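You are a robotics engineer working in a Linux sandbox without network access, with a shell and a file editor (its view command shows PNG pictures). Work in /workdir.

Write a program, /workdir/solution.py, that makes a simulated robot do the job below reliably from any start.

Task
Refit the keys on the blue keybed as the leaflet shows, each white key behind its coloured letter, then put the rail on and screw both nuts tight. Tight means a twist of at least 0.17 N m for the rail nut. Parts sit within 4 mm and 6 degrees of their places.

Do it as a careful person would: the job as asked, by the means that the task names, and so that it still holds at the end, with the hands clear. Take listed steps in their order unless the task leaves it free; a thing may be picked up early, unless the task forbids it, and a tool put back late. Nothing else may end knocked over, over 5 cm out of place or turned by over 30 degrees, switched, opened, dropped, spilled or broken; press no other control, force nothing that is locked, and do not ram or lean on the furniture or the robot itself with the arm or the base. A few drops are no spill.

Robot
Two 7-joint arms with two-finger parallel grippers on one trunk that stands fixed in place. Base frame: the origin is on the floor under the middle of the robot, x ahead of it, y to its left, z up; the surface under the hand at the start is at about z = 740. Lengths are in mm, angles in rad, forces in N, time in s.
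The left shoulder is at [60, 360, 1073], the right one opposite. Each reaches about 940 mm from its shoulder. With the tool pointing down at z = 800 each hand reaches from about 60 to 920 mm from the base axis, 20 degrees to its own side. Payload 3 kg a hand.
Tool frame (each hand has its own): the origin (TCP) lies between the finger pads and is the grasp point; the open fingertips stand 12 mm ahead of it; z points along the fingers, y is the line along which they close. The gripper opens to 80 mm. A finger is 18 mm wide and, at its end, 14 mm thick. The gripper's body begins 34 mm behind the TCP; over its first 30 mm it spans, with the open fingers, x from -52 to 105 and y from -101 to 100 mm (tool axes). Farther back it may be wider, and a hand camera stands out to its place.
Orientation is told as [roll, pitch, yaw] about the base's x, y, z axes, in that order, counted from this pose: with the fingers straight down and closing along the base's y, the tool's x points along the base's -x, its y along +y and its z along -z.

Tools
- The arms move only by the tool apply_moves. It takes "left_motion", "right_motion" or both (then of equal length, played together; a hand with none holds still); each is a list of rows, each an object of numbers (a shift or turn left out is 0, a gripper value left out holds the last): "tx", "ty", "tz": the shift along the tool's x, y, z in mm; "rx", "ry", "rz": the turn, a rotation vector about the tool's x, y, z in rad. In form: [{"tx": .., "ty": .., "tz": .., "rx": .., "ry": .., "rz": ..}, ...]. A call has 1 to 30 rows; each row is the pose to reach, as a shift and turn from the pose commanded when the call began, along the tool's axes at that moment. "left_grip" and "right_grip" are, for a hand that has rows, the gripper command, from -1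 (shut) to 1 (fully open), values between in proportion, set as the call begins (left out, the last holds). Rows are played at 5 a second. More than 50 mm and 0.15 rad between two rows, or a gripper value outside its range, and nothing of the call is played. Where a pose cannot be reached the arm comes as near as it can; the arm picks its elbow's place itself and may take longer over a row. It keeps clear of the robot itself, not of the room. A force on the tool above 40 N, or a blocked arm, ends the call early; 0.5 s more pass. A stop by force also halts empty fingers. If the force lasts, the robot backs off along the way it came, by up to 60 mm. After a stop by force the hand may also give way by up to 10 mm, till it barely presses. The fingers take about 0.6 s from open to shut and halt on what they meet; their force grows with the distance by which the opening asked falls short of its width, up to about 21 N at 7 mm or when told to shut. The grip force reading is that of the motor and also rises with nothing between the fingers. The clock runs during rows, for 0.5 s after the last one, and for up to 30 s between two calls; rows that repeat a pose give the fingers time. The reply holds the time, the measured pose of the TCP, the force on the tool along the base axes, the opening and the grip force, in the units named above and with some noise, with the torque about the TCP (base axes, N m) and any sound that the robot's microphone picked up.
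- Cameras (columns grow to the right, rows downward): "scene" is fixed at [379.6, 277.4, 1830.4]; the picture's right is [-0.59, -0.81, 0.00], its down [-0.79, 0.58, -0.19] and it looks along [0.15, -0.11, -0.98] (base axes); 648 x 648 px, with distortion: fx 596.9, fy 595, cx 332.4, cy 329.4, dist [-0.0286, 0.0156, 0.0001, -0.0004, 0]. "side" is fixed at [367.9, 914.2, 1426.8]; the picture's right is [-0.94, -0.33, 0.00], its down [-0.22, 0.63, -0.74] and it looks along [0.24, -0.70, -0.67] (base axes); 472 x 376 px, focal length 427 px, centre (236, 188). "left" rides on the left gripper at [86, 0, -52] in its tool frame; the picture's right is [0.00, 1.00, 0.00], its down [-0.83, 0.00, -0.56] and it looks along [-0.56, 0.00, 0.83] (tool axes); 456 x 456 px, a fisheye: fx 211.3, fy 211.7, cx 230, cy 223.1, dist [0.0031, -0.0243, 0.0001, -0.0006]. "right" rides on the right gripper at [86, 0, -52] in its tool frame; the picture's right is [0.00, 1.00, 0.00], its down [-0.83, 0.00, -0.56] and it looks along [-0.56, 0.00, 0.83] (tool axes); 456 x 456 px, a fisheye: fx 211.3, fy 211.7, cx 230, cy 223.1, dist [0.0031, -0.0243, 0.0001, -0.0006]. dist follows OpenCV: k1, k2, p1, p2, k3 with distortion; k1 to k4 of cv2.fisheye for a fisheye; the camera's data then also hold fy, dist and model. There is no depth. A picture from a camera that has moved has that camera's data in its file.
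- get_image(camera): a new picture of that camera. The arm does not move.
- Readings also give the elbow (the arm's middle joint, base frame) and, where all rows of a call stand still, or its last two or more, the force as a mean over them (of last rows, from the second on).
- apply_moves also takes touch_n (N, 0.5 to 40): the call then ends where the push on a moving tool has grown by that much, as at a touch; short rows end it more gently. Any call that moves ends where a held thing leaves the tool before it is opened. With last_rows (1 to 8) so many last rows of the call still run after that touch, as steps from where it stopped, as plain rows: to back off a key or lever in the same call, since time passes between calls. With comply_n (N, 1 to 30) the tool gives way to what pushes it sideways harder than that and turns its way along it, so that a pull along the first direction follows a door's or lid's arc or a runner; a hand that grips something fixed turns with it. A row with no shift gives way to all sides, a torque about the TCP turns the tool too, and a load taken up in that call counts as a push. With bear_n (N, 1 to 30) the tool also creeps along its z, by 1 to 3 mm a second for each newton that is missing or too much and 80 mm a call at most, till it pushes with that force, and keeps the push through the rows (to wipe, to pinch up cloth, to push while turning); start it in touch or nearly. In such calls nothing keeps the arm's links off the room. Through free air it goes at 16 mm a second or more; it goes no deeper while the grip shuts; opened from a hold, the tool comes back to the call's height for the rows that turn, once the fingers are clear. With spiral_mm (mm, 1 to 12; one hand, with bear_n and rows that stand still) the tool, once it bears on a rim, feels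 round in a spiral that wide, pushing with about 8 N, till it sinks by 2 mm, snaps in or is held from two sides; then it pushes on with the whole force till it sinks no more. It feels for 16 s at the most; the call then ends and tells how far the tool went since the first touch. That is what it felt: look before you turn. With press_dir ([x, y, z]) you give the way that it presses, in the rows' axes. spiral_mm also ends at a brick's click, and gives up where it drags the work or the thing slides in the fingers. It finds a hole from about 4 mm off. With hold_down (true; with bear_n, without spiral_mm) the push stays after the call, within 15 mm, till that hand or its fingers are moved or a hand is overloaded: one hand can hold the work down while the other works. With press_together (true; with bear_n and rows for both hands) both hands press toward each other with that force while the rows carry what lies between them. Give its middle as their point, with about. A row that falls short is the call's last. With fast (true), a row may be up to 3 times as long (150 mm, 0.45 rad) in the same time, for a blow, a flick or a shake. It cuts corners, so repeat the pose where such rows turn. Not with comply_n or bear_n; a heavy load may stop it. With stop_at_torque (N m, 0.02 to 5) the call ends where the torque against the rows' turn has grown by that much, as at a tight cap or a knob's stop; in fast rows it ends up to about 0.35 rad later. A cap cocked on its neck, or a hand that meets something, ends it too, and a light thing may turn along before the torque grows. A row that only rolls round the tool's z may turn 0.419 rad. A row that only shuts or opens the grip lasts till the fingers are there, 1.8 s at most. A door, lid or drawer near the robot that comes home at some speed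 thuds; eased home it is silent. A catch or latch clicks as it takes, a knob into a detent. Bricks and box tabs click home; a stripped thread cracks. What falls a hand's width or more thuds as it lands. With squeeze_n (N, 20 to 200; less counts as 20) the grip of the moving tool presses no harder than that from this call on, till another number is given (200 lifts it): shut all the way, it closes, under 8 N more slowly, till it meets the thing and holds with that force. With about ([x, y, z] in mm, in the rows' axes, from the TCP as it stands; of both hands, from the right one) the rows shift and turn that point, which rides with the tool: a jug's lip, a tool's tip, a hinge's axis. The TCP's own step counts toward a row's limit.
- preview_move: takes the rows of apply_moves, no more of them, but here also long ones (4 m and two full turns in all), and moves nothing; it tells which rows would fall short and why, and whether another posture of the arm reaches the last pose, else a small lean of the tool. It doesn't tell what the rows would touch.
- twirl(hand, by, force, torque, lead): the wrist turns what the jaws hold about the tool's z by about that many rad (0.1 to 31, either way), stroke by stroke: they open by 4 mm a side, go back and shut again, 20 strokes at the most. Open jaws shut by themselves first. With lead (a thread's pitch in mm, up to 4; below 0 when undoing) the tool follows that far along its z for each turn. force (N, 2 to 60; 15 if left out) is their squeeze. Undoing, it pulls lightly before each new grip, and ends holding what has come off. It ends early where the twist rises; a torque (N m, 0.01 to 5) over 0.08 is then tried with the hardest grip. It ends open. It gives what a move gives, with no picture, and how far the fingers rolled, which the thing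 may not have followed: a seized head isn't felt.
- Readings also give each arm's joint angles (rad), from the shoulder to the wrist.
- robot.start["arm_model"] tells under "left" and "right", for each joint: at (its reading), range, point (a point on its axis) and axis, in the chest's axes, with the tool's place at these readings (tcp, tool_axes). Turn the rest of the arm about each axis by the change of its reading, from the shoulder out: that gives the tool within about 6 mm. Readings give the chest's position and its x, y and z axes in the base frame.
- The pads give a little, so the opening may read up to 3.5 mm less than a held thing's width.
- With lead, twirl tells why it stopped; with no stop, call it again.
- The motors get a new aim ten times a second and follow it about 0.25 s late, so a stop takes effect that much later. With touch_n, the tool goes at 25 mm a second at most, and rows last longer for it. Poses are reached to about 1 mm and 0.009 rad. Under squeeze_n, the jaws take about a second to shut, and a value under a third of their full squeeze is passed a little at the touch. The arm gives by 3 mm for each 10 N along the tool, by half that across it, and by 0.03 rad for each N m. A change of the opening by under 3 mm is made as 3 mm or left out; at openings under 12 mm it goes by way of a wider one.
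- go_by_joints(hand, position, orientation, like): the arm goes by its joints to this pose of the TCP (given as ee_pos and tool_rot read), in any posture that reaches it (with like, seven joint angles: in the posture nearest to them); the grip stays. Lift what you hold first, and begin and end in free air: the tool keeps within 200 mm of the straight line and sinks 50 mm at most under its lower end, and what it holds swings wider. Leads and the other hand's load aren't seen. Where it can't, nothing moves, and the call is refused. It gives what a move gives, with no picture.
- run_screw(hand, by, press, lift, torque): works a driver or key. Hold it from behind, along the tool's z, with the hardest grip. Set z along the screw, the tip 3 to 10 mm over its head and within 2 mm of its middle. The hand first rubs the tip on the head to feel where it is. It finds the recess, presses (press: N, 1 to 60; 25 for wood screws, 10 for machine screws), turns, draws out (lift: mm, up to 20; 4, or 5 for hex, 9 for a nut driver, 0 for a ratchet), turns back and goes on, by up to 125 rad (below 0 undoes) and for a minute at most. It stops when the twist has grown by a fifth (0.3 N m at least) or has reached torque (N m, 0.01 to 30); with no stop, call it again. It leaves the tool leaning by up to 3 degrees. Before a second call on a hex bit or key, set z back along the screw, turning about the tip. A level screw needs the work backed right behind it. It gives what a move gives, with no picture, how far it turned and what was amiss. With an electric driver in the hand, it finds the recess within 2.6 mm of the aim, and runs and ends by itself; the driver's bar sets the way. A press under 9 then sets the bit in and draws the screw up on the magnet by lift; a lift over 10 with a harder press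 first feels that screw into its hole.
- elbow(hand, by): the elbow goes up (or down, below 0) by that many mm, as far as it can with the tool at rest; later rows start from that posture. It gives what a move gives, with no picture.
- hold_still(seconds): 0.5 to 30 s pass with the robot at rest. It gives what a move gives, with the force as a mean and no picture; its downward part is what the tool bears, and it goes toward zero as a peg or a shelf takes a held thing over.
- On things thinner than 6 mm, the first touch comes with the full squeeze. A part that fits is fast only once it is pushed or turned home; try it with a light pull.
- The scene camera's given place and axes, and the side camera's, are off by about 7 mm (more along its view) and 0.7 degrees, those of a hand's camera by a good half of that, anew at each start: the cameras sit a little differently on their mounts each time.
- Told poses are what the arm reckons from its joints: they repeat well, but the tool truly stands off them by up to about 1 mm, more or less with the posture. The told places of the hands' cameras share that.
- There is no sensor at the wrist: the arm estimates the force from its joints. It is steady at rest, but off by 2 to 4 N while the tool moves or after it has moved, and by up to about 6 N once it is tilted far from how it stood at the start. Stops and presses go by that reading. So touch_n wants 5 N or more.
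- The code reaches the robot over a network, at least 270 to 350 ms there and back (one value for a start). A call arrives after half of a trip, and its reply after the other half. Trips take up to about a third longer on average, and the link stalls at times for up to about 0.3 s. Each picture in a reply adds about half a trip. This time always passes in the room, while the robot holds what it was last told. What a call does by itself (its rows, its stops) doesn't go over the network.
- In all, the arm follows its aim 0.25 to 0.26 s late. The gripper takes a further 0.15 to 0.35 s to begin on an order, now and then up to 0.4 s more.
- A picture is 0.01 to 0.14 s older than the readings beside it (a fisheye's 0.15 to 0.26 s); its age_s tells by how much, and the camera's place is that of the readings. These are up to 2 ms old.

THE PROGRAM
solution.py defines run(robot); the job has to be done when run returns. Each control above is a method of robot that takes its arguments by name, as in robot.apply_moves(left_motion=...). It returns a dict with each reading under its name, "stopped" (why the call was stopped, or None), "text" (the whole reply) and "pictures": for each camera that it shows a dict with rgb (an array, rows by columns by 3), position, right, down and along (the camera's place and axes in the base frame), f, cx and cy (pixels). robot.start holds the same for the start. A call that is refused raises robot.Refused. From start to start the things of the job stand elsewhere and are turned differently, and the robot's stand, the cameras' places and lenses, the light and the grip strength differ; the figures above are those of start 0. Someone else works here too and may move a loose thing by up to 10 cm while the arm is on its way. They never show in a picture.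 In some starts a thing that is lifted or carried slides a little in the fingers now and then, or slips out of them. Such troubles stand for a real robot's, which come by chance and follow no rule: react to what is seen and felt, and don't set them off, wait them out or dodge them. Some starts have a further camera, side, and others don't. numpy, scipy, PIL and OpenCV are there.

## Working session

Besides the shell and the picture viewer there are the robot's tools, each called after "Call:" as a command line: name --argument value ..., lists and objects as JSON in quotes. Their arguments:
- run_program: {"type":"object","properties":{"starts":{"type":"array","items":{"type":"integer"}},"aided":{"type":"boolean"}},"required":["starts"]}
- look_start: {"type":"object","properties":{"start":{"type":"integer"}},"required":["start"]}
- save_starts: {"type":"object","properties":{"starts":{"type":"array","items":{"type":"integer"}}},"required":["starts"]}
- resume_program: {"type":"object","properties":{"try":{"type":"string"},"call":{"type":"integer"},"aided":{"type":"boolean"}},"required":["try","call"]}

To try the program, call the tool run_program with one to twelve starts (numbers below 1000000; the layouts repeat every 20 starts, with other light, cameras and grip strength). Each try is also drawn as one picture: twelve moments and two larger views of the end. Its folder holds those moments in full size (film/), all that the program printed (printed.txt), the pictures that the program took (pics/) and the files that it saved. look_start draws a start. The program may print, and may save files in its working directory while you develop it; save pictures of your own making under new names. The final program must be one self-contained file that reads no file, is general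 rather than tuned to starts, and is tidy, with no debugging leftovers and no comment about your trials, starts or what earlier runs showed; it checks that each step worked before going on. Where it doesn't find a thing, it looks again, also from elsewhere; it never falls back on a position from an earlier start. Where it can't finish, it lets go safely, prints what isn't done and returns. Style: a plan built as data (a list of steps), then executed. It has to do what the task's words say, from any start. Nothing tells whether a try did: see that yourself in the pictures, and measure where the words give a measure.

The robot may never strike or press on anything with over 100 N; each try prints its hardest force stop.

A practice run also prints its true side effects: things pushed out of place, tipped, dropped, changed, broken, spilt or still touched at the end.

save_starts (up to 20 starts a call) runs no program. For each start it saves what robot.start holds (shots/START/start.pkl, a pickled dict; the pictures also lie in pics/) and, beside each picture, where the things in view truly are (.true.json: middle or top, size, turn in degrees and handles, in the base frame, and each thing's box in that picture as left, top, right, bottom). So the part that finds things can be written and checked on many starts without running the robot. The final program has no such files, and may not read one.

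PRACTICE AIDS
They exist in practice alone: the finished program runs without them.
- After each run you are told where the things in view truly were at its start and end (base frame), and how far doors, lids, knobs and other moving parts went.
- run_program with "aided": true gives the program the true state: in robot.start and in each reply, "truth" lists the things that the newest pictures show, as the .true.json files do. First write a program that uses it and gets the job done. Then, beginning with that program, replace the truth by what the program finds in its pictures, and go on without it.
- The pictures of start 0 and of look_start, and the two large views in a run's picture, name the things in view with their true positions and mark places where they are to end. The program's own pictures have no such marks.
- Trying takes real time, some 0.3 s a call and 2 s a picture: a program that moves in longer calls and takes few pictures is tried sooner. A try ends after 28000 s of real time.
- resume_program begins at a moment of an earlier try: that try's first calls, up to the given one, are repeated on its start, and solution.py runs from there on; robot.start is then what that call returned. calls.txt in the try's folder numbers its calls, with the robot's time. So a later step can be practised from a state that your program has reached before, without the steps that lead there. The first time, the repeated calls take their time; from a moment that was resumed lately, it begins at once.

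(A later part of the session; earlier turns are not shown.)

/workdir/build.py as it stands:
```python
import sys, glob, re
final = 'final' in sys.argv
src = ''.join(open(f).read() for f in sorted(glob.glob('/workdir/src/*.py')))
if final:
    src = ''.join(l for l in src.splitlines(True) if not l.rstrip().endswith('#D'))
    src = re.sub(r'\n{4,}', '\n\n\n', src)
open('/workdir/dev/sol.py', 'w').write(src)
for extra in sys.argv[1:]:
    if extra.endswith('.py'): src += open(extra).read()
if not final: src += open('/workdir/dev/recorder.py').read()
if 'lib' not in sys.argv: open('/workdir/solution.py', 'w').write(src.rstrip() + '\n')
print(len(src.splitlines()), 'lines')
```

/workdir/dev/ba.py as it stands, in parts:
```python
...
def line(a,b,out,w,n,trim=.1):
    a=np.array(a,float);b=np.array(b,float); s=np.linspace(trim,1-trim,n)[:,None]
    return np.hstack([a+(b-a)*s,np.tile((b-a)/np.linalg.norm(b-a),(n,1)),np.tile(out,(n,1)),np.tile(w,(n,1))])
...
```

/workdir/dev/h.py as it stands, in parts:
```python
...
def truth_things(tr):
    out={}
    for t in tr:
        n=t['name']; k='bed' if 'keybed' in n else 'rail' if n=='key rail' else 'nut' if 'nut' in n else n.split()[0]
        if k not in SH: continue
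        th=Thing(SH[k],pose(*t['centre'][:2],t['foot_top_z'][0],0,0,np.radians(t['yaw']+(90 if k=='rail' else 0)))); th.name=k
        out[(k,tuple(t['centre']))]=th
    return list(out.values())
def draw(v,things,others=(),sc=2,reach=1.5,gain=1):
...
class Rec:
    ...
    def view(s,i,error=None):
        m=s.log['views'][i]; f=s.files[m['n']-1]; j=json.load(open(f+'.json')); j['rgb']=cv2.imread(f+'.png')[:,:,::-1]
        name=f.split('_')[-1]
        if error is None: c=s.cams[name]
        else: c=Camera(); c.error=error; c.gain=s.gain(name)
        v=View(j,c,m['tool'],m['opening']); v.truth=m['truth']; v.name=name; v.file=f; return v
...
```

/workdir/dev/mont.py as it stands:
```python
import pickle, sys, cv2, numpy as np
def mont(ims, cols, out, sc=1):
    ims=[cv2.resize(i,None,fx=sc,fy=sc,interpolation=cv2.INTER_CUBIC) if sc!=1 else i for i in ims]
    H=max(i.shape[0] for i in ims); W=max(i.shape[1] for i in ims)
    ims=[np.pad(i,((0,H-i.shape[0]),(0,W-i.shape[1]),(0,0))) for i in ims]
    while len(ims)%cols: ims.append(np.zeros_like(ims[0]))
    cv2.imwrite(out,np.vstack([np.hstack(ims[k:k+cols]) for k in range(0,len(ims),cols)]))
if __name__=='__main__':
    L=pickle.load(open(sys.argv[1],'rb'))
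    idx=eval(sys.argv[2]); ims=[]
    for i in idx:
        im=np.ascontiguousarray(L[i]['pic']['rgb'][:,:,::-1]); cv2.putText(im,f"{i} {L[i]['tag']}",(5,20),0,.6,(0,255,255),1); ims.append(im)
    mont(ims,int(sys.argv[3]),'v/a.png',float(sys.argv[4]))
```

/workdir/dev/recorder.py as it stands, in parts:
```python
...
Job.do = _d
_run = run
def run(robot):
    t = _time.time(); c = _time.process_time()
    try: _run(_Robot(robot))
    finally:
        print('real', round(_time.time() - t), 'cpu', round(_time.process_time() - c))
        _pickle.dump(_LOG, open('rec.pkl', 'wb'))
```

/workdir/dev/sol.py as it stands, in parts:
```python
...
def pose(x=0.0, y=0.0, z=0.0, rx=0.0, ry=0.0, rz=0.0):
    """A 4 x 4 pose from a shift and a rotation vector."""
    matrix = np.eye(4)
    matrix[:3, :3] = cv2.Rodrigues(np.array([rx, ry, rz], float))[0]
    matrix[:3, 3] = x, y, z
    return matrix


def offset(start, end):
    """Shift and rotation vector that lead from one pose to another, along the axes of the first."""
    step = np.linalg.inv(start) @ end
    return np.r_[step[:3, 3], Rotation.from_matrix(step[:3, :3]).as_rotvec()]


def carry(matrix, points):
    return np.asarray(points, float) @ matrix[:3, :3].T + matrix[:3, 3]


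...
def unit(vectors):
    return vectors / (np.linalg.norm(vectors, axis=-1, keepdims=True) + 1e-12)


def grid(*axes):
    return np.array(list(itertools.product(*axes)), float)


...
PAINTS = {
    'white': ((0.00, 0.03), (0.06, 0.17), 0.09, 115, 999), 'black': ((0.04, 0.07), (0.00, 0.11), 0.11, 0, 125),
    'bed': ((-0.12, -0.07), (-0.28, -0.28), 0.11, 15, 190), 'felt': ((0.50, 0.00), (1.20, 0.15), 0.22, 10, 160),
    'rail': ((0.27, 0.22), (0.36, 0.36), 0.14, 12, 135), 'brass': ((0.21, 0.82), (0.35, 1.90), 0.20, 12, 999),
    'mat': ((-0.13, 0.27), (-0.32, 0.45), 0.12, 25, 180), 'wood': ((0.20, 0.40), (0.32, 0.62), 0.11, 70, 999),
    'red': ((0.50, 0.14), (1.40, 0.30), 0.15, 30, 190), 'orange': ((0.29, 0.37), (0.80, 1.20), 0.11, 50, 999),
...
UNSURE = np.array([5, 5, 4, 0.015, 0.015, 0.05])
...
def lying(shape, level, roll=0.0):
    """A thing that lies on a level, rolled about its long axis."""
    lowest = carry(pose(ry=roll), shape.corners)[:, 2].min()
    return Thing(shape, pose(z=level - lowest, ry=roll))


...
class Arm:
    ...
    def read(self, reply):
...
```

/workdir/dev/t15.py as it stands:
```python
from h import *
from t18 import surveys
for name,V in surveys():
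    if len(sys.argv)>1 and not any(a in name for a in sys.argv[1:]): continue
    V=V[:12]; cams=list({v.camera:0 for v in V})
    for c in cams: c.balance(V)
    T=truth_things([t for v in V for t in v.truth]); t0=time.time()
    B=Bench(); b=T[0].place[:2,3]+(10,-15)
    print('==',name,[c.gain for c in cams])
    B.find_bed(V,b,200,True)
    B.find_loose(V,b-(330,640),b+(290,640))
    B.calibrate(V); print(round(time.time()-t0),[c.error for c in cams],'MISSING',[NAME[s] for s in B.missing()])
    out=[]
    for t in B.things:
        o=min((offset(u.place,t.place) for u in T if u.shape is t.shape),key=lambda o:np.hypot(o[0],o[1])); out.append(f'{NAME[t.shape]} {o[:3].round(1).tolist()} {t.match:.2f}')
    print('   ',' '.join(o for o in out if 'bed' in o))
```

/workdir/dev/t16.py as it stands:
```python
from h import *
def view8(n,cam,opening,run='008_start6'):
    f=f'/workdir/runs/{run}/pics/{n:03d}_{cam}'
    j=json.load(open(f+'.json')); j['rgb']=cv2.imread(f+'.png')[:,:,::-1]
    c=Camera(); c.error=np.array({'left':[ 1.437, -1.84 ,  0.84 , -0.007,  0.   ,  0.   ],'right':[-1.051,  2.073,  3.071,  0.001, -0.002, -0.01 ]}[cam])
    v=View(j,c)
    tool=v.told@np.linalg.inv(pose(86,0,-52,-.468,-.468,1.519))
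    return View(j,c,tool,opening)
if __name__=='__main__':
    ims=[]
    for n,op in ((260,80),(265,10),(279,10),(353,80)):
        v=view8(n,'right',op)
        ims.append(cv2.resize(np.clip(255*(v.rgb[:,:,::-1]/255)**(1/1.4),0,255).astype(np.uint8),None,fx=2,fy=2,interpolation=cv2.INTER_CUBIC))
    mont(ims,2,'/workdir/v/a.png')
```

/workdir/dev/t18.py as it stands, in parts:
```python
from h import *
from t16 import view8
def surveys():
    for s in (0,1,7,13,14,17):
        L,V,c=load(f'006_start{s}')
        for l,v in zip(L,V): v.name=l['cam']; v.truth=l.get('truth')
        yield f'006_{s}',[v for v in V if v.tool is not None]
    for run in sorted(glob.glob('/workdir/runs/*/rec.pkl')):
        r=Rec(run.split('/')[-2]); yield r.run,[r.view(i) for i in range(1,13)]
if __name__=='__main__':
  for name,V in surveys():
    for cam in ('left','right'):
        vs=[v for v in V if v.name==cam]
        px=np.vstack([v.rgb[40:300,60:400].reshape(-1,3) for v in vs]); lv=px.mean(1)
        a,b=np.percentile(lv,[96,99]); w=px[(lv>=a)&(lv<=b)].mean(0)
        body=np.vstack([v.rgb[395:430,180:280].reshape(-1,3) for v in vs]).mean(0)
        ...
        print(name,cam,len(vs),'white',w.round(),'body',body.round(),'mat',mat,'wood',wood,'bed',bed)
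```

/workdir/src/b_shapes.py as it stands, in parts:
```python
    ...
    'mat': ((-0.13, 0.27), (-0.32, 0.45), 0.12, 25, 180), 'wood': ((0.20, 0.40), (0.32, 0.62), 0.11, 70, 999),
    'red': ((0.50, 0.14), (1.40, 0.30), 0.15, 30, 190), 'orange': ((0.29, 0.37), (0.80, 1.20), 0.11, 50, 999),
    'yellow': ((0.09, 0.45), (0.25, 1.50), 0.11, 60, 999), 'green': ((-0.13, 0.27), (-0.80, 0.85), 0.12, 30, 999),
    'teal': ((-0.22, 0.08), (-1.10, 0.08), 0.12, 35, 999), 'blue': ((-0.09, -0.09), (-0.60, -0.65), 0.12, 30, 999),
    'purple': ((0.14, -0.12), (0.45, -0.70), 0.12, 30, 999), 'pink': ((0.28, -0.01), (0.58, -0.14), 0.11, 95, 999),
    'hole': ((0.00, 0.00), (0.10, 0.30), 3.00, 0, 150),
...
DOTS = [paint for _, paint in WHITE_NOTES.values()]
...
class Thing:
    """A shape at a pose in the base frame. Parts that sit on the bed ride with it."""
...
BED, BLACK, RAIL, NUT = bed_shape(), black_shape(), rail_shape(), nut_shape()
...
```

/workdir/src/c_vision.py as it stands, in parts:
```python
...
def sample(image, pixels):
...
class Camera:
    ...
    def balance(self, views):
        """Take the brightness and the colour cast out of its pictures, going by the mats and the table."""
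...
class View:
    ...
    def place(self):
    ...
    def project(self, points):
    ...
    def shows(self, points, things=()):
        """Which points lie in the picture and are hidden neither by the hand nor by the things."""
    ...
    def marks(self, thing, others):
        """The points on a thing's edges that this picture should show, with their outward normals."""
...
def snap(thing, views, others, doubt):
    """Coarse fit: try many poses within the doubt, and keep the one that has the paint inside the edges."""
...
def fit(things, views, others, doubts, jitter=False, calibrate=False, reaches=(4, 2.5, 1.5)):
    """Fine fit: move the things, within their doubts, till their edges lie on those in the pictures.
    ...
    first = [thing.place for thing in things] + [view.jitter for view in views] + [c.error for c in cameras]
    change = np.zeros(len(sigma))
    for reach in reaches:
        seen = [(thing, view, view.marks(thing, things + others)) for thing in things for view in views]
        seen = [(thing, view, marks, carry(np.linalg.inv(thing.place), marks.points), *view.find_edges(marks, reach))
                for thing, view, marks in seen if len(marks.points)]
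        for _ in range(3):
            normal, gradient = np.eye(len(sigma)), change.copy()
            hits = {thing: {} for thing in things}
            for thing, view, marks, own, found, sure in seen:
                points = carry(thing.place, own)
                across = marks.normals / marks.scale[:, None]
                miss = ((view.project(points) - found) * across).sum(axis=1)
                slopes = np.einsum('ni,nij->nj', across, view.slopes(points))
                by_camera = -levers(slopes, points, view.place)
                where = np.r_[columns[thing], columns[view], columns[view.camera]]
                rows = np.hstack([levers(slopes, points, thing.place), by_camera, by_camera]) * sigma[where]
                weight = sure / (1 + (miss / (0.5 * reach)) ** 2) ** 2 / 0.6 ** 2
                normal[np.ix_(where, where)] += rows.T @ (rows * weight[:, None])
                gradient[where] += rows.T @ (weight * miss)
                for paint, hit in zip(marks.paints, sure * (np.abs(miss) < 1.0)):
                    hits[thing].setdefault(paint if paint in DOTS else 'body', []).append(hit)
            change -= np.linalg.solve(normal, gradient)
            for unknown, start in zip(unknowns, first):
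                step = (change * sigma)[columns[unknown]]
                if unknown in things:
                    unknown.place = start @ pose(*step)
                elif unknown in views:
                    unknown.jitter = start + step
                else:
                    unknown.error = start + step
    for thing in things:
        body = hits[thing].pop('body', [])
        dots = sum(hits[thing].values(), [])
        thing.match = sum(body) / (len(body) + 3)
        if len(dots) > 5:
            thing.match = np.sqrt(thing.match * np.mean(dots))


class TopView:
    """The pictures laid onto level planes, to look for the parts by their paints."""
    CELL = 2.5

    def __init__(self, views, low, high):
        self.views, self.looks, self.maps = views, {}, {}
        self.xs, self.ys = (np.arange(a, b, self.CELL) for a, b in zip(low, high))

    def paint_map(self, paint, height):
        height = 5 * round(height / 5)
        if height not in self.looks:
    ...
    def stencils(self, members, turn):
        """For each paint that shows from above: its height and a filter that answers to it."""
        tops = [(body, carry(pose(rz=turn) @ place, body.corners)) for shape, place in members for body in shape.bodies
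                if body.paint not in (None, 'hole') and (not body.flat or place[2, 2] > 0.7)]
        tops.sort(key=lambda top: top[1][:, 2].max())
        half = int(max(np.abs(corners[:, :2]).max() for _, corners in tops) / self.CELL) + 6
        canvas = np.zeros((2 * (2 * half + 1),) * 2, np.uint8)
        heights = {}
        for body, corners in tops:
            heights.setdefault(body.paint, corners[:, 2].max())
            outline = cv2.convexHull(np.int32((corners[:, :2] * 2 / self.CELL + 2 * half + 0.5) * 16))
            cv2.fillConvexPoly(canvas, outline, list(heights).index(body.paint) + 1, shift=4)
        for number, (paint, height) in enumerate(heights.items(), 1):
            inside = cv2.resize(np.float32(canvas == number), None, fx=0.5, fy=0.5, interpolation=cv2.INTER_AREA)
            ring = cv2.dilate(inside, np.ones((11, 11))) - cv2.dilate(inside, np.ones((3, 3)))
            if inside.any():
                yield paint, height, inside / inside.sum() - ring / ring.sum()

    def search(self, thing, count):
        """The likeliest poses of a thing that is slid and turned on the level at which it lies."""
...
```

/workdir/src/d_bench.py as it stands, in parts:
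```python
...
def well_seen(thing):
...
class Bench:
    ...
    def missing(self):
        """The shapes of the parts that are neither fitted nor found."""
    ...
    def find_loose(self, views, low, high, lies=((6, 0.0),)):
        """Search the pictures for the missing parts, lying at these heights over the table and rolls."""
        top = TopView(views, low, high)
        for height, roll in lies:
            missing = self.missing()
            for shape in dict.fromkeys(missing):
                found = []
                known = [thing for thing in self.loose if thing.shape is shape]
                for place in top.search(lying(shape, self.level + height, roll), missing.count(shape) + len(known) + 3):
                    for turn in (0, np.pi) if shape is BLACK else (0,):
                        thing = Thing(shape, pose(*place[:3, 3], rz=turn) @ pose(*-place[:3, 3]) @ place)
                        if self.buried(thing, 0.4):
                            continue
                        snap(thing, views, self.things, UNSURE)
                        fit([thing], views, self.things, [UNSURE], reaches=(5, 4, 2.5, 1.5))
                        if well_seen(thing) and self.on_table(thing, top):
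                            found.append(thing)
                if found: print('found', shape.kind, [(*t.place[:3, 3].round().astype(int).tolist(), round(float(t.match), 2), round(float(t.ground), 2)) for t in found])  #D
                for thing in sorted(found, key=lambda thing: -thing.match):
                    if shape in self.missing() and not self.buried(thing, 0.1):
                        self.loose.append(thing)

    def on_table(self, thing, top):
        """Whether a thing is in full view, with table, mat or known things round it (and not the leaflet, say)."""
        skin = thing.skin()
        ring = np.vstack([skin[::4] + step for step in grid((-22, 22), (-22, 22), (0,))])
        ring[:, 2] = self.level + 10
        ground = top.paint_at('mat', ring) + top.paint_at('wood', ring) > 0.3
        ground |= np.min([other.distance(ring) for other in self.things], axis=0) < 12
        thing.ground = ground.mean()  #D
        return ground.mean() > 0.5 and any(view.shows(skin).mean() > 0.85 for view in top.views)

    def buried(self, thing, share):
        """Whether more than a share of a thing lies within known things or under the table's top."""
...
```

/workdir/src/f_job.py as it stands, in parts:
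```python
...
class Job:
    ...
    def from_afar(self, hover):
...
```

Call:
run_program --starts '[0,1,7,19]' --aided true

```text
start 0: the program crashed; ended at 93 s after 33 calls; force stops 0; side effects: kb white0 is still touched; picture: runs/010_start0/film.png
truly, at the start (base frame, mm): blue keybed middle [689.0, 141.0, 781.0], turned -94.0 degrees; red dot key middle [620.0, -127.0, 759.0], turned -90.0 degrees; black key middle [631.0, 516.0, 764.0], turned -91.0 degrees; orange dot key middle [604.0, 470.0, 759.0], turned -91.0 degrees; black key middle [646.0, -80.0, 764.0], turned -90.0 degrees; yellow dot key middle [600.0, 329.0, 759.0], turned -91.0 degrees; green dot key middle [620.0, -268.0, 759.0], turned -90.0 degrees; black key middle [627.0, 375.0, 764.0], turned -91.0 degrees; teal dot key middle [640.0, 581.0, 759.0], turned -90.0 degrees; black key middle [646.0, -221.0, 764.0], turned -90.0 degrees; blue dot key middle [643.0, -31.0, 759.0], turned 85.0 degrees; black key middle [780.0, -94.0, 764.0], turned 0.0 degrees; purple dot key middle [609.0, -168.0, 759.0], turned 88.0 degrees; pink dot key middle [603.0, 423.0, 759.0], turned -91.0 degrees; key rail middle [763.0, 442.0, 763.0], turned -91.0 degrees; rail nut middle [780.0, -210.0, 756.0], turned -90.0 degrees
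truly, at the end (base frame, mm): blue keybed middle [689.0, 141.0, 781.0], turned -94.0 degrees; red dot key middle [620.0, -126.0, 759.0], turned -90.0 degrees; black key middle [631.0, 516.0, 764.0], turned -91.0 degrees; orange dot key middle [604.0, 470.0, 759.0], turned -91.0 degrees; black key middle [646.0, -80.0, 764.0], turned -90.0 degrees; yellow dot key middle [600.0, 329.0, 759.0], turned -91.0 degrees; green dot key middle [620.0, -268.0, 759.0], turned -90.0 degrees; black key middle [627.0, 375.0, 764.0], turned -91.0 degrees; teal dot key middle [640.0, 581.0, 759.0], turned -90.0 degrees; black key middle [646.0, -221.0, 764.0], turned -90.0 degrees; blue dot key middle [643.0, -31.0, 759.0], turned 85.0 degrees; black key middle [780.0, -94.0, 764.0], turned 0.0 degrees; purple dot key middle [609.0, -168.0, 759.0], turned 88.0 degrees; pink dot key middle [603.0, 423.0, 759.0], turned -91.0 degrees; key rail middle [763.0, 442.0, 763.0], turned -91.0 degrees; rail nut middle [780.0, -210.0, 756.0], turned -90.0 degrees
find the keybed and the parts 0 0
bed [690.8 142.3 741.3] 0.77
found white [(621, -126, 751, 0.83, 0.84)]
found white [(621, -267, 751, 0.96, 0.9)]
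found white [(641, 581, 751, 0.83, 0.88)]
found white [(644, -31, 751, 0.91, 0.92)]
found white [(610, -168, 751, 0.93, 0.87)]
found black [(628, 375, 750, 0.59, 1.0), (628, 376, 751, 0.8, 1.0), (647, -79, 751, 0.78, 1.0), (631, 517, 750, 0.6, 1.0), (632, 517, 750, 0.87, 1.0), (648, -220, 750, 0.6, 1.0), (648, -220, 751, 0.86, 1.0), (781, -94, 751, 0.84, 0.79), (782, -94, 750, 0.58, 0.76)]
found rail [(765, 443, 757, 0.69, 0.65)]
found nut [(780, -210, 751, 0.93, 0.98), (781, -265, 750, 0.78, 0.98)]
survey [690.7 142.1 740.8] -1.631 [array([-0.135, -3.342, -0.865, -0.   , -0.001, -0.006]), array([-0.611,  0.693,  2.175, -0.   ,  0.003,  0.   ])] missing ['white', 'white', 'white']
have the keybed within reach 0 55
fit the white key C 0 55
  pick left moved [-0.652 -0.276 -0.597  0.    -0.    -0.   ] match 0.97 hold [  4.7   10.   -23.5    0.     0.    -1.57] spare 53
real 144 cpu 34
Traceback (most recent call last):
  File "solution.py", line 1308, in run
    try: _run(_Robot(robot))
         ~~~~^^^^^^^^^^^^^^^
  File "solution.py", line 1269, in run
    if not job.do(step):
           ~~~~~~^^^^^^
  File "solution.py", line 1303, in _d
    return _do(self, step)
  File "solution.py", line 1237, in do
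    step.action(self, step.part)
    ~~~~~~~~~~~^^^^^^^^^^^^^^^^^
  File "solution.py", line 1144, in fit_part
    self.lower(seat)
    ~~~~~~~~~~^^^^^^
  File "solution.py", line 1096, in lower
    self.line_up(hover)
    ~~~~~~~~~~~~^^^^^^^
  File "solution.py", line 1078, in line_up
    self.bring(*[bed.place @ pose(y=-45) @ hover] * self.from_afar(hover), bed.place @ viewed)
                ~~~~~~~~~~~~~~~~~~~~~~~~~~~~~~~~~~^~~~~~~~~~~~~~~~~~~~~~~
TypeError: can't multiply sequence by non-int of type 'numpy.bool'

start 1: the program crashed; ended at 116 s after 45 calls; force stops 0; side effects: kb white0 is still touched; picture: runs/010_start1/film.png
truly, at the start (base frame, mm): blue keybed middle [749.0, 195.0, 781.0], turned -95.0 degrees; red dot key middle [670.0, -77.0, 759.0], turned -90.0 degrees; black key middle [671.0, 578.0, 764.0], turned -88.0 degrees; orange dot key middle [647.0, 531.0, 759.0], turned -88.0 degrees; black key middle [696.0, -30.0, 764.0], turned -90.0 degrees; yellow dot key middle [651.0, 390.0, 759.0], turned -88.0 degrees; green dot key middle [670.0, -218.0, 759.0], turned -90.0 degrees; black key middle [675.0, 437.0, 764.0], turned -88.0 degrees; teal dot key middle [644.0, 625.0, 759.0], turned -88.0 degrees; black key middle [696.0, -171.0, 764.0], turned -90.0 degrees; blue dot key middle [670.0, 17.0, 759.0], turned -90.0 degrees; black key middle [830.0, -44.0, 764.0], turned 0.0 degrees; purple dot key middle [670.0, -124.0, 759.0], turned -90.0 degrees; pink dot key middle [648.0, 484.0, 759.0], turned -88.0 degrees; key rail middle [807.0, 512.0, 763.0], turned -88.0 degrees; rail nut middle [830.0, -160.0, 756.0], turned -90.0 degrees
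truly, at the end (base frame, mm): blue keybed middle [725.0, 198.0, 781.0], turned -98.0 degrees; red dot key middle [699.0, -78.0, 759.0], turned -90.0 degrees; black key middle [671.0, 578.0, 764.0], turned -88.0 degrees; orange dot key middle [647.0, 531.0, 759.0], turned -88.0 degrees; black key middle [696.0, -30.0, 764.0], turned -90.0 degrees; yellow dot key middle [651.0, 390.0, 759.0], turned -88.0 degrees; green dot key middle [670.0, -218.0, 759.0], turned -90.0 degrees; black key middle [675.0, 437.0, 764.0], turned -88.0 degrees; teal dot key middle [644.0, 625.0, 759.0], turned -88.0 degrees; black key middle [696.0, -171.0, 764.0], turned -90.0 degrees; blue dot key middle [670.0, 17.0, 759.0], turned -90.0 degrees; black key middle [830.0, -44.0, 764.0], turned 0.0 degrees; purple dot key middle [670.0, -124.0, 759.0], turned -90.0 degrees; pink dot key middle [648.0, 484.0, 759.0], turned -88.0 degrees; key rail middle [807.0, 512.0, 763.0], turned -88.0 degrees; rail nut middle [830.0, -160.0, 756.0], turned -90.0 degrees
find the keybed and the parts 0 0
bed [748.1 194.4 737.3] 0.81
found white [(669, -76, 747, 0.98, 0.92)]
found white [(645, 530, 745, 0.86, 0.91)]
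found white [(649, 390, 746, 0.92, 0.91)]
found white [(669, -218, 747, 0.96, 0.91)]
found white [(642, 625, 745, 0.97, 0.93)]
found white [(669, 17, 747, 0.99, 0.96)]
found white [(669, -123, 747, 0.99, 0.93)]
found white [(647, 483, 746, 0.9, 0.78)]
found black [(695, -30, 746, 0.62, 1.0), (695, -30, 747, 0.84, 1.0), (674, 437, 746, 0.66, 1.0), (674, 437, 746, 0.85, 1.0), (670, 578, 746, 0.66, 1.0), (670, 578, 746, 0.94, 1.0), (695, -171, 747, 0.62, 1.0), (695, -171, 747, 0.94, 1.0), (830, -44, 745, 0.62, 0.81), (830, -44, 746, 0.92, 0.8)]
found rail [(805, 511, 754, 0.85, 0.62)]
found nut [(828, -215, 746, 0.89, 0.97), (829, -160, 746, 0.94, 0.98)]
survey [748.2 194.  737.8] -1.653 [array([-2.663,  2.024,  1.882, -0.003, -0.005,  0.001]), array([ 0.714,  1.293, -5.657, -0.002,  0.   , -0.006])] missing []
have the keybed within reach 0 58
  pull right nut 28 left 20.1
  pulled [ -1.556 -23.243  -0.174  -0.002   0.001  -0.055]
fit the white key C 0 106
  pick left moved [ 0.604 -0.419 -0.866  0.     0.     0.001] match 0.97 hold [  4.7   10.   -23.5    0.     0.    -1.57] spare 45
real 173 cpu 36
Traceback (most recent call last):
  File "solution.py", line 1308, in run
    try: _run(_Robot(robot))
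         ~~~~^^^^^^^^^^^^^^^
  File "solution.py", line 1269, in run
    if not job.do(step):
           ~~~~~~^^^^^^
  File "solution.py", line 1303, in _d
    return _do(self, step)
  File "solution.py", line 1237, in do
    step.action(self, step.part)
    ~~~~~~~~~~~^^^^^^^^^^^^^^^^^
  File "solution.py", line 1144, in fit_part
    self.lower(seat)
    ~~~~~~~~~~^^^^^^
  File "solution.py", line 1096, in lower
    self.line_up(hover)
    ~~~~~~~~~~~~^^^^^^^
  File "solution.py", line 1078, in line_up
    self.bring(*[bed.place @ pose(y=-45) @ hover] * self.from_afar(hover), bed.place @ viewed)
                ~~~~~~~~~~~~~~~~~~~~~~~~~~~~~~~~~~^~~~~~~~~~~~~~~~~~~~~~~
TypeError: can't multiply sequence by non-int of type 'numpy.bool'

start 7: the program crashed; ended at 115 s after 46 calls; force stops 0; side effects: kb white0 is still touched; picture: runs/010_start7/film.png
truly, at the start (base frame, mm): blue keybed middle [587.0, 198.0, 781.0], turned 8.0 degrees; red dot key middle [510.0, -78.0, 759.0], turned -90.0 degrees; black key middle [529.0, 568.0, 764.0], turned -90.0 degrees; orange dot key middle [503.0, 521.0, 759.0], turned -90.0 degrees; black key middle [536.0, -31.0, 764.0], turned -90.0 degrees; yellow dot key middle [504.0, 380.0, 759.0], turned -90.0 degrees; green dot key middle [509.0, -219.0, 759.0], turned -90.0 degrees; black key middle [530.0, 427.0, 764.0], turned -90.0 degrees; teal dot key middle [503.0, 615.0, 759.0], turned -90.0 degrees; black key middle [536.0, -172.0, 764.0], turned -90.0 degrees; blue dot key middle [510.0, 16.0, 759.0], turned -90.0 degrees; black key middle [670.0, -46.0, 764.0], turned 0.0 degrees; purple dot key middle [510.0, -125.0, 759.0], turned -90.0 degrees; pink dot key middle [503.0, 474.0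, 759.0], turned -90.0 degrees; key rail middle [663.0, 498.0, 763.0], turned -90.0 degrees; rail nut middle [670.0, -162.0, 756.0], turned -90.0 degrees
truly, at the end (base frame, mm): blue keybed middle [587.0, 198.0, 781.0], turned 8.0 degrees; red dot key middle [537.0, -91.0, 759.0], turned -89.0 degrees; black key middle [529.0, 568.0, 764.0], turned -90.0 degrees; orange dot key middle [503.0, 521.0, 759.0], turned -90.0 degrees; black key middle [536.0, -31.0, 764.0], turned -90.0 degrees; yellow dot key middle [504.0, 380.0, 759.0], turned -90.0 degrees; green dot key middle [509.0, -219.0, 759.0], turned -90.0 degrees; black key middle [530.0, 427.0, 764.0], turned -90.0 degrees; teal dot key middle [503.0, 615.0, 759.0], turned -90.0 degrees; black key middle [536.0, -172.0, 764.0], turned -90.0 degrees; blue dot key middle [510.0, 16.0, 759.0], turned -90.0 degrees; black key middle [670.0, -46.0, 764.0], turned 0.0 degrees; purple dot key middle [510.0, -125.0, 759.0], turned -90.0 degrees; pink dot key middle [503.0, 474.0, 759.0], turned -90.0 degrees; key rail middle [663.0, 498.0, 763.0], turned -90.0 degrees; rail nut middle [670.0, -162.0, 756.0], turned -90.0 degrees
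, 0.98, 0.91)]
found white [(510, 16, 747, 0.95, 0.91)]
found white [(509, -125, 747, 0.99, 0.88)]
found white [(502, 475, 748, 0.98, 0.77)]
found black [(529, 427, 748, 0.63, 1.0), (529, 427, 748, 0.87, 1.0), (528, 569, 748, 0.61, 1.0), (528, 568, 748, 0.97, 1.0), (535, -31, 747, 0.61, 1.0), (535, -31, 747, 0.87, 1.0), (535, -172, 746, 0.62, 1.0), (535, -172, 746, 0.89, 1.0), (670, -46, 746, 0.66, 0.82), (669, -46, 747, 0.93, 0.83)]
found rail [(663, 498, 755, 0.82, 0.62)]
found nut [(669, -217, 746, 0.91, 0.98), (670, -162, 746, 0.85, 0.99)]
survey [586.2 198.3 738.4] 0.136 [array([ 3.187, -2.28 , -2.794,  0.002,  0.002,  0.001]), array([ 1.469, -3.835, -5.694,  0.001, -0.001, -0.004])] missing []
have the keybed within reach 0 56
fit the white key C 0 56
  pick right moved [-0.02   0.301  0.269  0.002  0.001 -0.   ] match 0.97 hold [  4.7   10.   -23.5    0.     0.    -1.57] spare 255
  STOP right [520.6 -73.6 781.2] stopped in row 4 (right hand): the force on the tool changed by as much as was asked; the commanded pose now lies on the row's line, as far along as the tool got [-0.1, -0.2, -0.1]
fit the white key C: the fingers met something beside the part
fit the white key C 1 96
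  look again [509.477 -77.833 747.661]
found white [(537, -92, 747, 0.97, 0.92)]
  pick right moved [-0.372 -0.096  0.572  0.002  0.001 -0.   ] match 0.97 hold [  4.7   10.   -23.5    0.     0.    -1.57] spare 240
real 170 cpu 37
Traceback (most recent call last):
  File "solution.py", line 1308, in run
    try: _run(_Robot(robot))
         ~~~~^^^^^^^^^^^^^^^
  File "solution.py", line 1269, in run
    if not job.do(step):
           ~~~~~~^^^^^^
  File "solution.py", line 1303, in _d
    return _do(self, step)
  File "solution.py", line 1237, in do
    step.action(self, step.part)
    ~~~~~~~~~~~^^^^^^^^^^^^^^^^^
  File "solution.py", line 1144, in fit_part
    self.lower(seat)
    ~~~~~~~~~~^^^^^^
  File "solution.py", line 1096, in lower
    self.line_up(hover)
    ~~~~~~~~~~~~^^^^^^^
  File "solution.py", line 1078, in line_up
    self.bring(*[bed.place @ pose(y=-45) @ hover] * self.from_afar(hover), bed.place @ viewed)
                ~~~~~~~~~~~~~~~~~~~~~~~~~~~~~~~~~~^~~~~~~~~~~~~~~~~~~~~~~
TypeError: can't multiply sequence by non-int of type 'numpy.bool'

start 19: the program crashed; ended at 94 s after 34 calls; force stops 0; side effects: kb white0 is still touched; picture: runs/010_start19/film.png
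truly, at the start (base frame, mm): blue keybed middle [601.0, 149.0, 781.0], turned -97.0 degrees; red dot key middle [514.0, -130.0, 759.0], turned -91.0 degrees; black key middle [546.0, 520.0, 764.0], turned -90.0 degrees; orange dot key middle [520.0, 473.0, 759.0], turned -90.0 degrees; black key middle [540.0, -84.0, 764.0], turned -91.0 degrees; yellow dot key middle [520.0, 332.0, 759.0], turned -90.0 degrees; green dot key middle [500.0, -286.0, 759.0], turned -113.0 degrees; black key middle [546.0, 379.0, 764.0], turned -90.0 degrees; teal dot key middle [520.0, 567.0, 759.0], turned -90.0 degrees; black key middle [538.0, -225.0, 764.0], turned -91.0 degrees; blue dot key middle [515.0, -36.0, 759.0], turned -91.0 degrees; black key middle [674.0, -101.0, 764.0], turned -1.0 degrees; purple dot key middle [513.0, -177.0, 759.0], turned -91.0 degrees; pink dot key middle [520.0, 426.0, 759.0], turned -90.0 degrees; key rail middle [680.0, 450.0, 763.0], turned -90.0 degrees; rail nut middle [672.0, -217.0, 756.0], turned -91.0 degrees
truly, at the end (base frame, mm): blue keybed middle [601.0, 149.0, 781.0], turned -97.0 degrees; red dot key middle [514.0, -130.0, 759.0], turned -91.0 degrees; black key middle [546.0, 520.0, 764.0], turned -90.0 degrees; orange dot key middle [520.0, 473.0, 759.0], turned -90.0 degrees; black key middle [540.0, -84.0, 764.0], turned -91.0 degrees; yellow dot key middle [520.0, 332.0, 759.0], turned -90.0 degrees; green dot key middle [500.0, -286.0, 759.0], turned -113.0 degrees; black key middle [546.0, 379.0, 764.0], turned -90.0 degrees; teal dot key middle [520.0, 567.0, 759.0], turned -90.0 degrees; black key middle [538.0, -225.0, 764.0], turned -91.0 degrees; blue dot key middle [515.0, -36.0, 759.0], turned -91.0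 degrees; black key middle [674.0, -101.0, 764.0], turned -1.0 degrees; purple dot key middle [513.0, -177.0, 759.0], turned -91.0 degrees; pink dot key middle [520.0, 426.0, 759.0], turned -90.0 degrees; key rail middle [680.0, 450.0, 763.0], turned -90.0 degrees; rail nut middle [672.0, -217.0, 756.0], turned -91.0 degrees
find the keybed and the parts 0 0
bed [601.3 149.9 740. ] 0.79
found white [(514, -130, 750, 0.98, 0.89)]
found white [(520, 474, 749, 0.95, 0.95)]
found white [(520, 333, 749, 0.92, 0.93)]
found white [(501, -286, 749, 0.96, 0.83)]
found white [(519, 568, 749, 0.97, 0.91)]
found white [(516, -36, 750, 0.96, 0.91)]
found white [(513, -177, 750, 0.99, 0.89)]
found white [(520, 427, 749, 0.96, 0.74)]
found black [(546, 380, 749, 0.64, 1.0), (546, 380, 749, 0.86, 1.0), (541, -83, 749, 0.63, 1.0), (541, -83, 750, 0.83, 1.0), (545, 521, 749, 0.63, 1.0), (546, 521, 749, 0.91, 1.0), (538, -224, 749, 0.61, 1.0), (539, -224, 749, 0.89, 1.0), (676, -100, 749, 0.64, 0.68), (675, -100, 750, 0.9, 0.7)]
found rail [(680, 450, 757, 0.77, 0.64)]
found nut [(671, -271, 749, 0.9, 0.97), (673, -216, 749, 0.89, 0.99)]
survey [601.2 149.6 740. ] -1.693 [array([-1.359, -1.671,  2.967, -0.001,  0.006, -0.004]), array([ 0.715,  1.325,  0.66 , -0.001,  0.   ,  0.004])] missing []
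have the keybed within reach 0 55
fit the white key C 0 55
  pick left moved [-0.153 -0.845 -0.465  0.001  0.     0.001] match 0.97 hold [  4.7   10.   -23.5    0.     0.    -1.57] spare 128
real 145 cpu 35
Traceback (most recent call last):
  File "solution.py", line 1308, in run
    try: _run(_Robot(robot))
         ~~~~^^^^^^^^^^^^^^^
  File "solution.py", line 1269, in run
    if not job.do(step):
           ~~~~~~^^^^^^
  File "solution.py", line 1303, in _d
    return _do(self, step)
  File "solution.py", line 1237, in do
    step.action(self, step.part)
    ~~~~~~~~~~~^^^^^^^^^^^^^^^^^
  File "solution.py", line 1144, in fit_part
    self.lower(seat)
    ~~~~~~~~~~^^^^^^
  File "solution.py", line 1096, in lower
    self.line_up(hover)
    ~~~~~~~~~~~~^^^^^^^
  File "solution.py", line 1078, in line_up
    self.bring(*[bed.place @ pose(y=-45) @ hover] * self.from_afar(hover), bed.place @ viewed)
                ~~~~~~~~~~~~~~~~~~~~~~~~~~~~~~~~~~^~~~~~~~~~~~~~~~~~~~~~~
TypeError: can't multiply sequence by non-int of type 'numpy.bool'
```

```bash
cd /workdir
python3 - <<'E'
p='/workdir/dev/recorder.py'; s=open(p).read()
s=s.replace("_run = run\n","""import builtins as _b, traceback as _tb
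_lines = []
def print(*a):
    _lines.append(' '.join(map(str, a)))
_run = run
""")
s=s.replace("""    finally:
        print('real', round(_time.time() - t), 'cpu', round(_time.process_time() - c))
""","""    except Exception:
        print(_tb.format_exc()); _b.print(_tb.format_exc()[-420:])
    finally:
        open('log.txt', 'w').write('\\n'.join(_lines) + '\\n')
        _b.print('\\n'.join(l[:110] for l in _lines if l[:1] not in ' T' and ': ' in l)[-700:])
        _b.print('real', round(_time.time() - t), 'cpu', round(_time.process_time() - c))
""")
open(p,'w').write(s)
E
cat > dev/t20.py <<'E'
from h import *
r=Rec('010_start0'); V=[r.view(i) for i in range(1,13)]
for n,e in (('left',[-0.135,-3.342,-0.865,0,-0.001,-0.006]),('right',[-0.611,0.693,2.175,0,0.003,0])): r.cams[n].balance(V); r.cams[n].error=np.array(e); print(r.cams[n].gain)
T=truth_things([t for v in V for t in v.truth]); ims=[]
top=TopView(V,(400,200),(900,700))
for t in T:
    if t.name in('orange','yellow','pink','teal'):
        c=top.search(lying(t.shape,747),4); print(t.name,t.place[:3,3],[p[:2,3] for p in c],np.round(top.last,2))
        fit([t],V,T,[UNSURE]); print(t.match)
mont([draw(V[i],[t for t in T if t.shape.kind=='white'],T,sc=2)[:500] for i in (6,8)],2,'/workdir/v/a.png')
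E
cd dev; python3 t20.py
```

```text
[0.793 0.792 0.767]
[0.975 1.03  1.143]
orange [604. 470. 749.] [array([670., 585.]), array([572.5, 325. ]), array([682.5, 470. ]), array([695. , 327.5])] [0.38 0.33 0.32 0.31]
0.11505908439243015
yellow [600. 329. 749.] [array([612.5, 590. ]), array([575. , 427.5]), array([562.5, 330. ]), array([577.5, 475. ])] [0.49 0.43 0.42 0.4 ]
0.8397596892472134
teal [640. 581. 749.] [array([640. , 582.5]), array([630. , 547.5]), array([495. , 582.5]), array([507.5, 625. ])] [0.75 0.37 0.35 0.32]
0.8594062854823293
pink [603. 423. 749.] [array([602.5, 425. ]), array([602.5, 472.5]), array([640. , 582.5]), array([600., 325.])] [0.31 0.18 0.18 0.18]
0.23046224569398854
```

View /workdir/v/a.png

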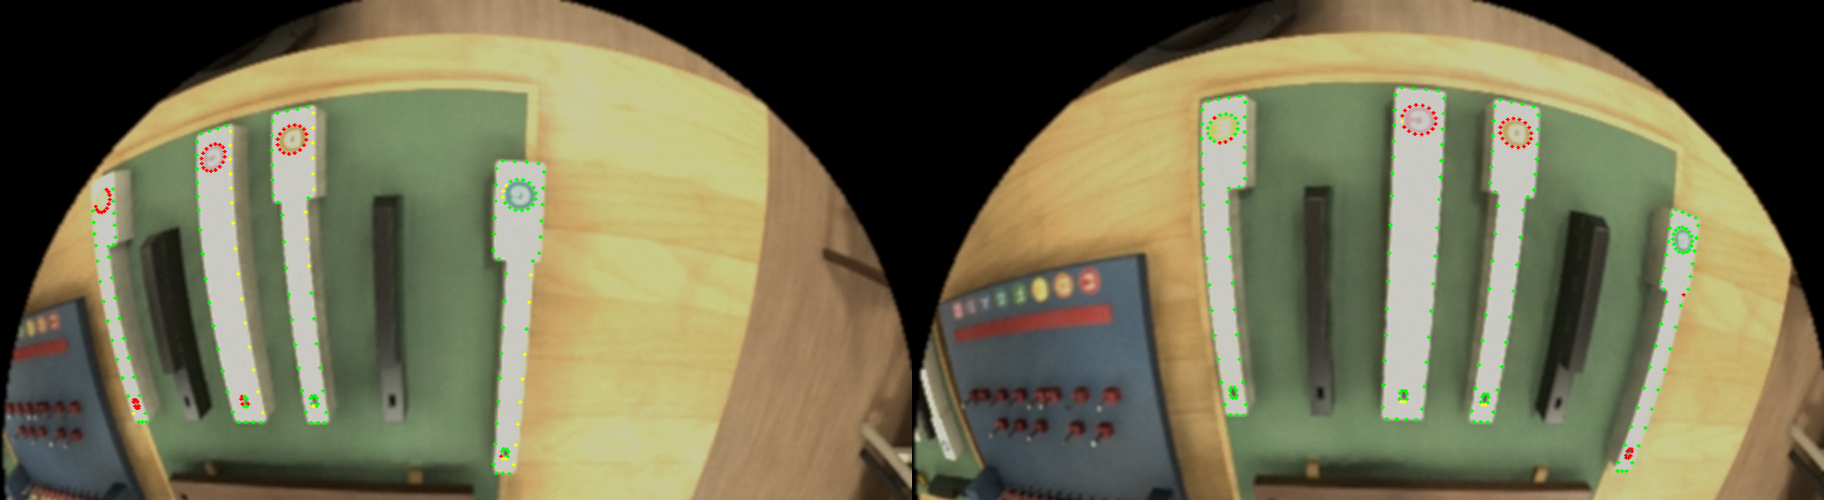

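```bash
cd /workdir/dev && cat > t21.py <<'E'
from h import *
from t18 import surveys
rows=[]
for name,V in surveys():
    V=V[:12]; cams=list({v.camera:0 for v in V}); raw={v:v.rgb.copy() for v in V}
    for c in cams: c.balance(V)
    T=truth_things([t for v in V for t in v.truth]); T=list({t.name+str(np.round(t.place[:2,3]/20)):t for t in T}.values())
    fit(T,V,[],[UNSURE*.3]*len(T),True,True,reaches=(6,4,2.5))
    for t in T:
        if t.shape.kind!='white': continue
        a=np.linspace(0,6.28,24,endpoint=False)
        P=carry(t.place,np.c_[6.3*np.cos(a),-73+6.3*np.sin(a),20+0*a]); W=carry(t.place,grid((-7,0,7),(-58,-52,-46),(20,)))
        for v in V:
            d=np.linalg.norm(P[0]-v.place[:3,3])
            if d<300 and v.shows(P,T).all() and unit(v.place[:3,3]-P[0])[2]>.6:
                g=lambda im,P:np.median(sample(im,v.project(P)[None])[0],axis=0)
                rows.append((t.name,name,g(raw[v],P),g(raw[v],W),g(v.rgb,P),g(v.rgb,W)))
pickle.dump(rows,open('/tmp/dots.pkl','wb'))
im=np.full((800,1100,3),255,np.uint8); f=lambda t:(int(500+t[0]*380),int(520-t[1]*330))
col=dict(red=(0,0,255),orange=(0,140,255),yellow=(0,210,220),green=(0,180,0),teal=(180,180,0),blue=(255,0,0),purple=(160,0,130),pink=(200,120,255),white=(120,120,120),mat=(90,140,90),wood=(60,120,170))
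for k,c in col.items():
    a,b,w=PAINTS[k][:3]; ov=im.copy(); cv2.line(ov,f(a),f(b),c,int(2*w*350)); im=cv2.addWeighted(im,.8,ov,.2,0)
for n,run,rp,rw,p,w in rows:
    cv2.circle(im,f(-np.diff(np.log(p+6))),3,col[n],-1 if rw.min()<245 else 1); cv2.circle(im,f(-np.diff(np.log(w+6))),1,col['white'],-1)
cv2.imwrite('/workdir/v/a.png',im)
for n,run,rp,rw,p,w in rows:
    if run=='010_start0' and n in('orange','pink','yellow'): print(n,rp.round(),rw.round())
E
python3 t21.py
```

```text
orange [238. 207. 143.] [255. 254. 254.]
orange [241. 213. 156.] [255. 255. 255.]
orange [241. 216. 157.] [255. 255. 255.]
yellow [174. 146.  88.] [191. 176. 142.]
yellow [251. 251. 159.] [255. 254. 255.]
yellow [251. 251. 165.] [255. 255. 255.]
yellow [251. 251. 172.] [255. 254. 254.]
yellow [250. 246. 151.] [254. 255. 255.]
pink [243. 222. 228.] [255. 255. 255.]
pink [244. 219. 223.] [255. 255. 255.]
pink [244. 217. 224.] [255. 254. 255.]
pink [243. 212. 213.] [254. 255. 254.]
```

View /workdir/v/a.png

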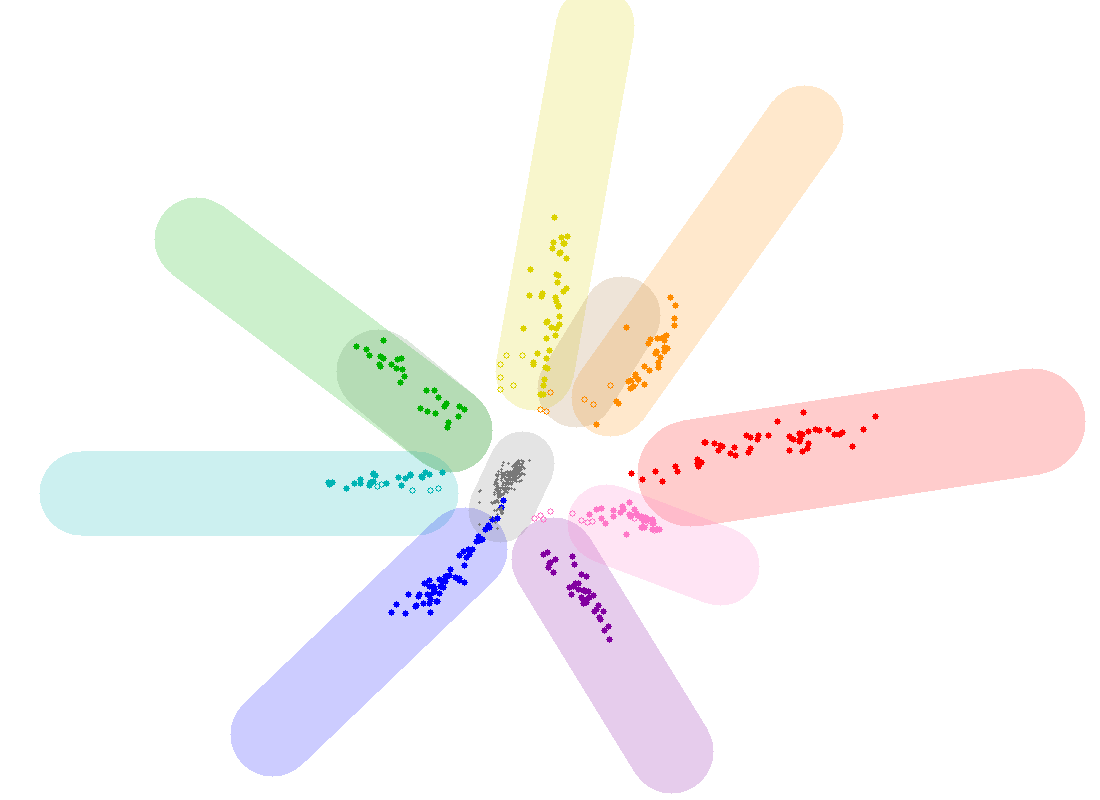

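```bash
cd /workdir && python3 - <<'E'
p='/workdir/src/b_shapes.py'; s=open(p).read()
for a,b in (("'red': ((0.50, 0.14)","'red': ((0.44, 0.14)"),("'orange': ((0.29, 0.37), (0.80, 1.20)","'orange': ((0.19, 0.31), (0.85, 1.00)"),("'yellow': ((0.09, 0.45)","'yellow': ((0.05, 0.42)"),("'teal': ((-0.22, 0.08)","'teal': ((-0.20, 0.10)"),("'pink': ((0.28, -0.01), (0.58, -0.14)","'pink': ((0.17, 0.00), (0.58, -0.06)")):
    assert a in s; s=s.replace(a,b)
open(p,'w').write(s)
p='/workdir/src/c_vision.py'; s=open(p).read()
s=s.replace("hits = {thing: {} for thing in things}","hits = {thing: [] for thing in things}")
s=s.replace("""                for paint, hit in zip(marks.paints, sure * (np.abs(miss) < 1.0)):
                    hits[thing].setdefault(paint if paint in DOTS else 'body', []).append(hit)
""","""                hits[thing] += list(sure * (np.abs(miss) < 1.0))
""")
a=s.index("        body = hits[thing].pop"); b=s.index("\n\nclass TopView")
s=s[:a]+"        thing.match = sum(hits[thing]) / (len(hits[thing]) + 3)\n"+s[b:]
s=s.replace("""            if inside.any():
                yield""","""            if paint in DOTS:
                ring *= cv2.resize(np.float32(canvas > 0), None, fx=0.5, fy=0.5, interpolation=cv2.INTER_AREA)
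            if inside.any():
                yield""")
open(p,'w').write(s)
p='/workdir/src/d_bench.py'; s=open(p).read()
a=s.index("        top = TopView(views, low, high)\n"); b=s.index("    def on_table")
s=s[:a]+'''        top, missing, found = TopView(views, low, high), self.missing(), []
        for (height, roll), shape in itertools.product(lies, dict.fromkeys(missing)):
            count = missing.count(shape) + sum(thing.shape is shape for thing in self.loose) + 3
            for place in top.search(lying(shape, self.level + height, roll), count):
                for turn in (0, np.pi) if shape is BLACK else (0,):
                    thing = Thing(shape, pose(*place[:3, 3], rz=turn) @ pose(*-place[:3, 3]) @ place)
                    if not self.buried(thing, 0.4):
                        snap(thing, views, self.things, UNSURE)
                        fit([thing], views, self.things, [UNSURE], reaches=(5, 4, 2.5, 1.5))
                        found += [thing] * bool(well_seen(thing) and self.on_table(thing, top))
        for thing in sorted(found, key=lambda thing: -thing.match):
            took = thing.shape in self.missing() and not self.buried(thing, 0.1)  #D
            print('  found', took, thing.shape.kind, thing.place[:3, 3].round(), round(thing.match, 2), round(thing.ground, 2))  #D
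            if thing.shape in self.missing() and not self.buried(thing, 0.1):
                self.loose.append(thing)

'''+s[b:]
open(p,'w').write(s)
p='/workdir/src/f_job.py'; s=open(p).read()
s=s.replace("* self.from_afar(hover)","* bool(self.from_afar(hover))")
open(p,'w').write(s)
p='/workdir/dev/t15.py'; s=open(p).read()
s=s[:s.index("    out=[]")]+"""    for t in B.things:
        o=min((offset(u.place,t.place) for u in T if u.shape is t.shape),key=lambda o:np.hypot(o[0],o[1]))
        if t.shape is not NUT and (np.abs(o[:3]).max()>4 or abs(np.sin(o[5]/(1 if t.shape is RAIL else 2)))>.03): print('WRONG',name,NAME[t.shape],o)
"""
open(p,'w').write(s)
E
cat > dev/s15.sh <<'E'
cd /workdir/dev; (python3 t15.py $1 > /tmp/a.txt 2>&1 & python3 t15.py $2 > /tmp/b.txt 2>&1; wait); cat /tmp/a.txt /tmp/b.txt | grep -oE "MISSING.*|WRONG.*|Error.*" | tr '\n' ' '; cat /tmp/a.txt /tmp/b.txt | python3 -c "
import sys,re,collections
d=collections.defaultdict(list)
for l in sys.stdin:
    w=l.split()
    if w[:1]==['found']: d[w[2],w[1]].append(float(w[-2]))
    if w[:1]==['bed']: d['bed','True'].append(float(w[-1]))
for k in sorted(d): print(k,len(d[k]),sorted(d[k])[:6] if k[1]=='True' else sorted(d[k])[-6:])
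"
E
python3 build.py; bash dev/s15.sh "009 010" "006"
```

```text
1312 lines
MISSING [] MISSING [] MISSING [] MISSING [] MISSING [] MISSING ['black', 'black'] MISSING [] MISSING [] MISSING [] MISSING [] MISSING [] MISSING [] ('bed', 'True') 12 [0.75, 0.79, 0.79, 0.79, 0.8, 0.81]
('black', 'False') 52 [0.66, 0.66, 0.66, 0.66, 0.66, 0.67]
('black', 'True') 58 [0.73, 0.74, 0.76, 0.76, 0.77, 0.77]
('nut', 'True') 24 [0.8, 0.84, 0.85, 0.86, 0.86, 0.87]
('rail', 'True') 12 [0.69, 0.73, 0.73, 0.75, 0.76, 0.77]
('white', 'False') 3 [0.62, 0.64, 0.74]
('white', 'True') 96 [0.8, 0.84, 0.85, 0.88, 0.88, 0.88]
```

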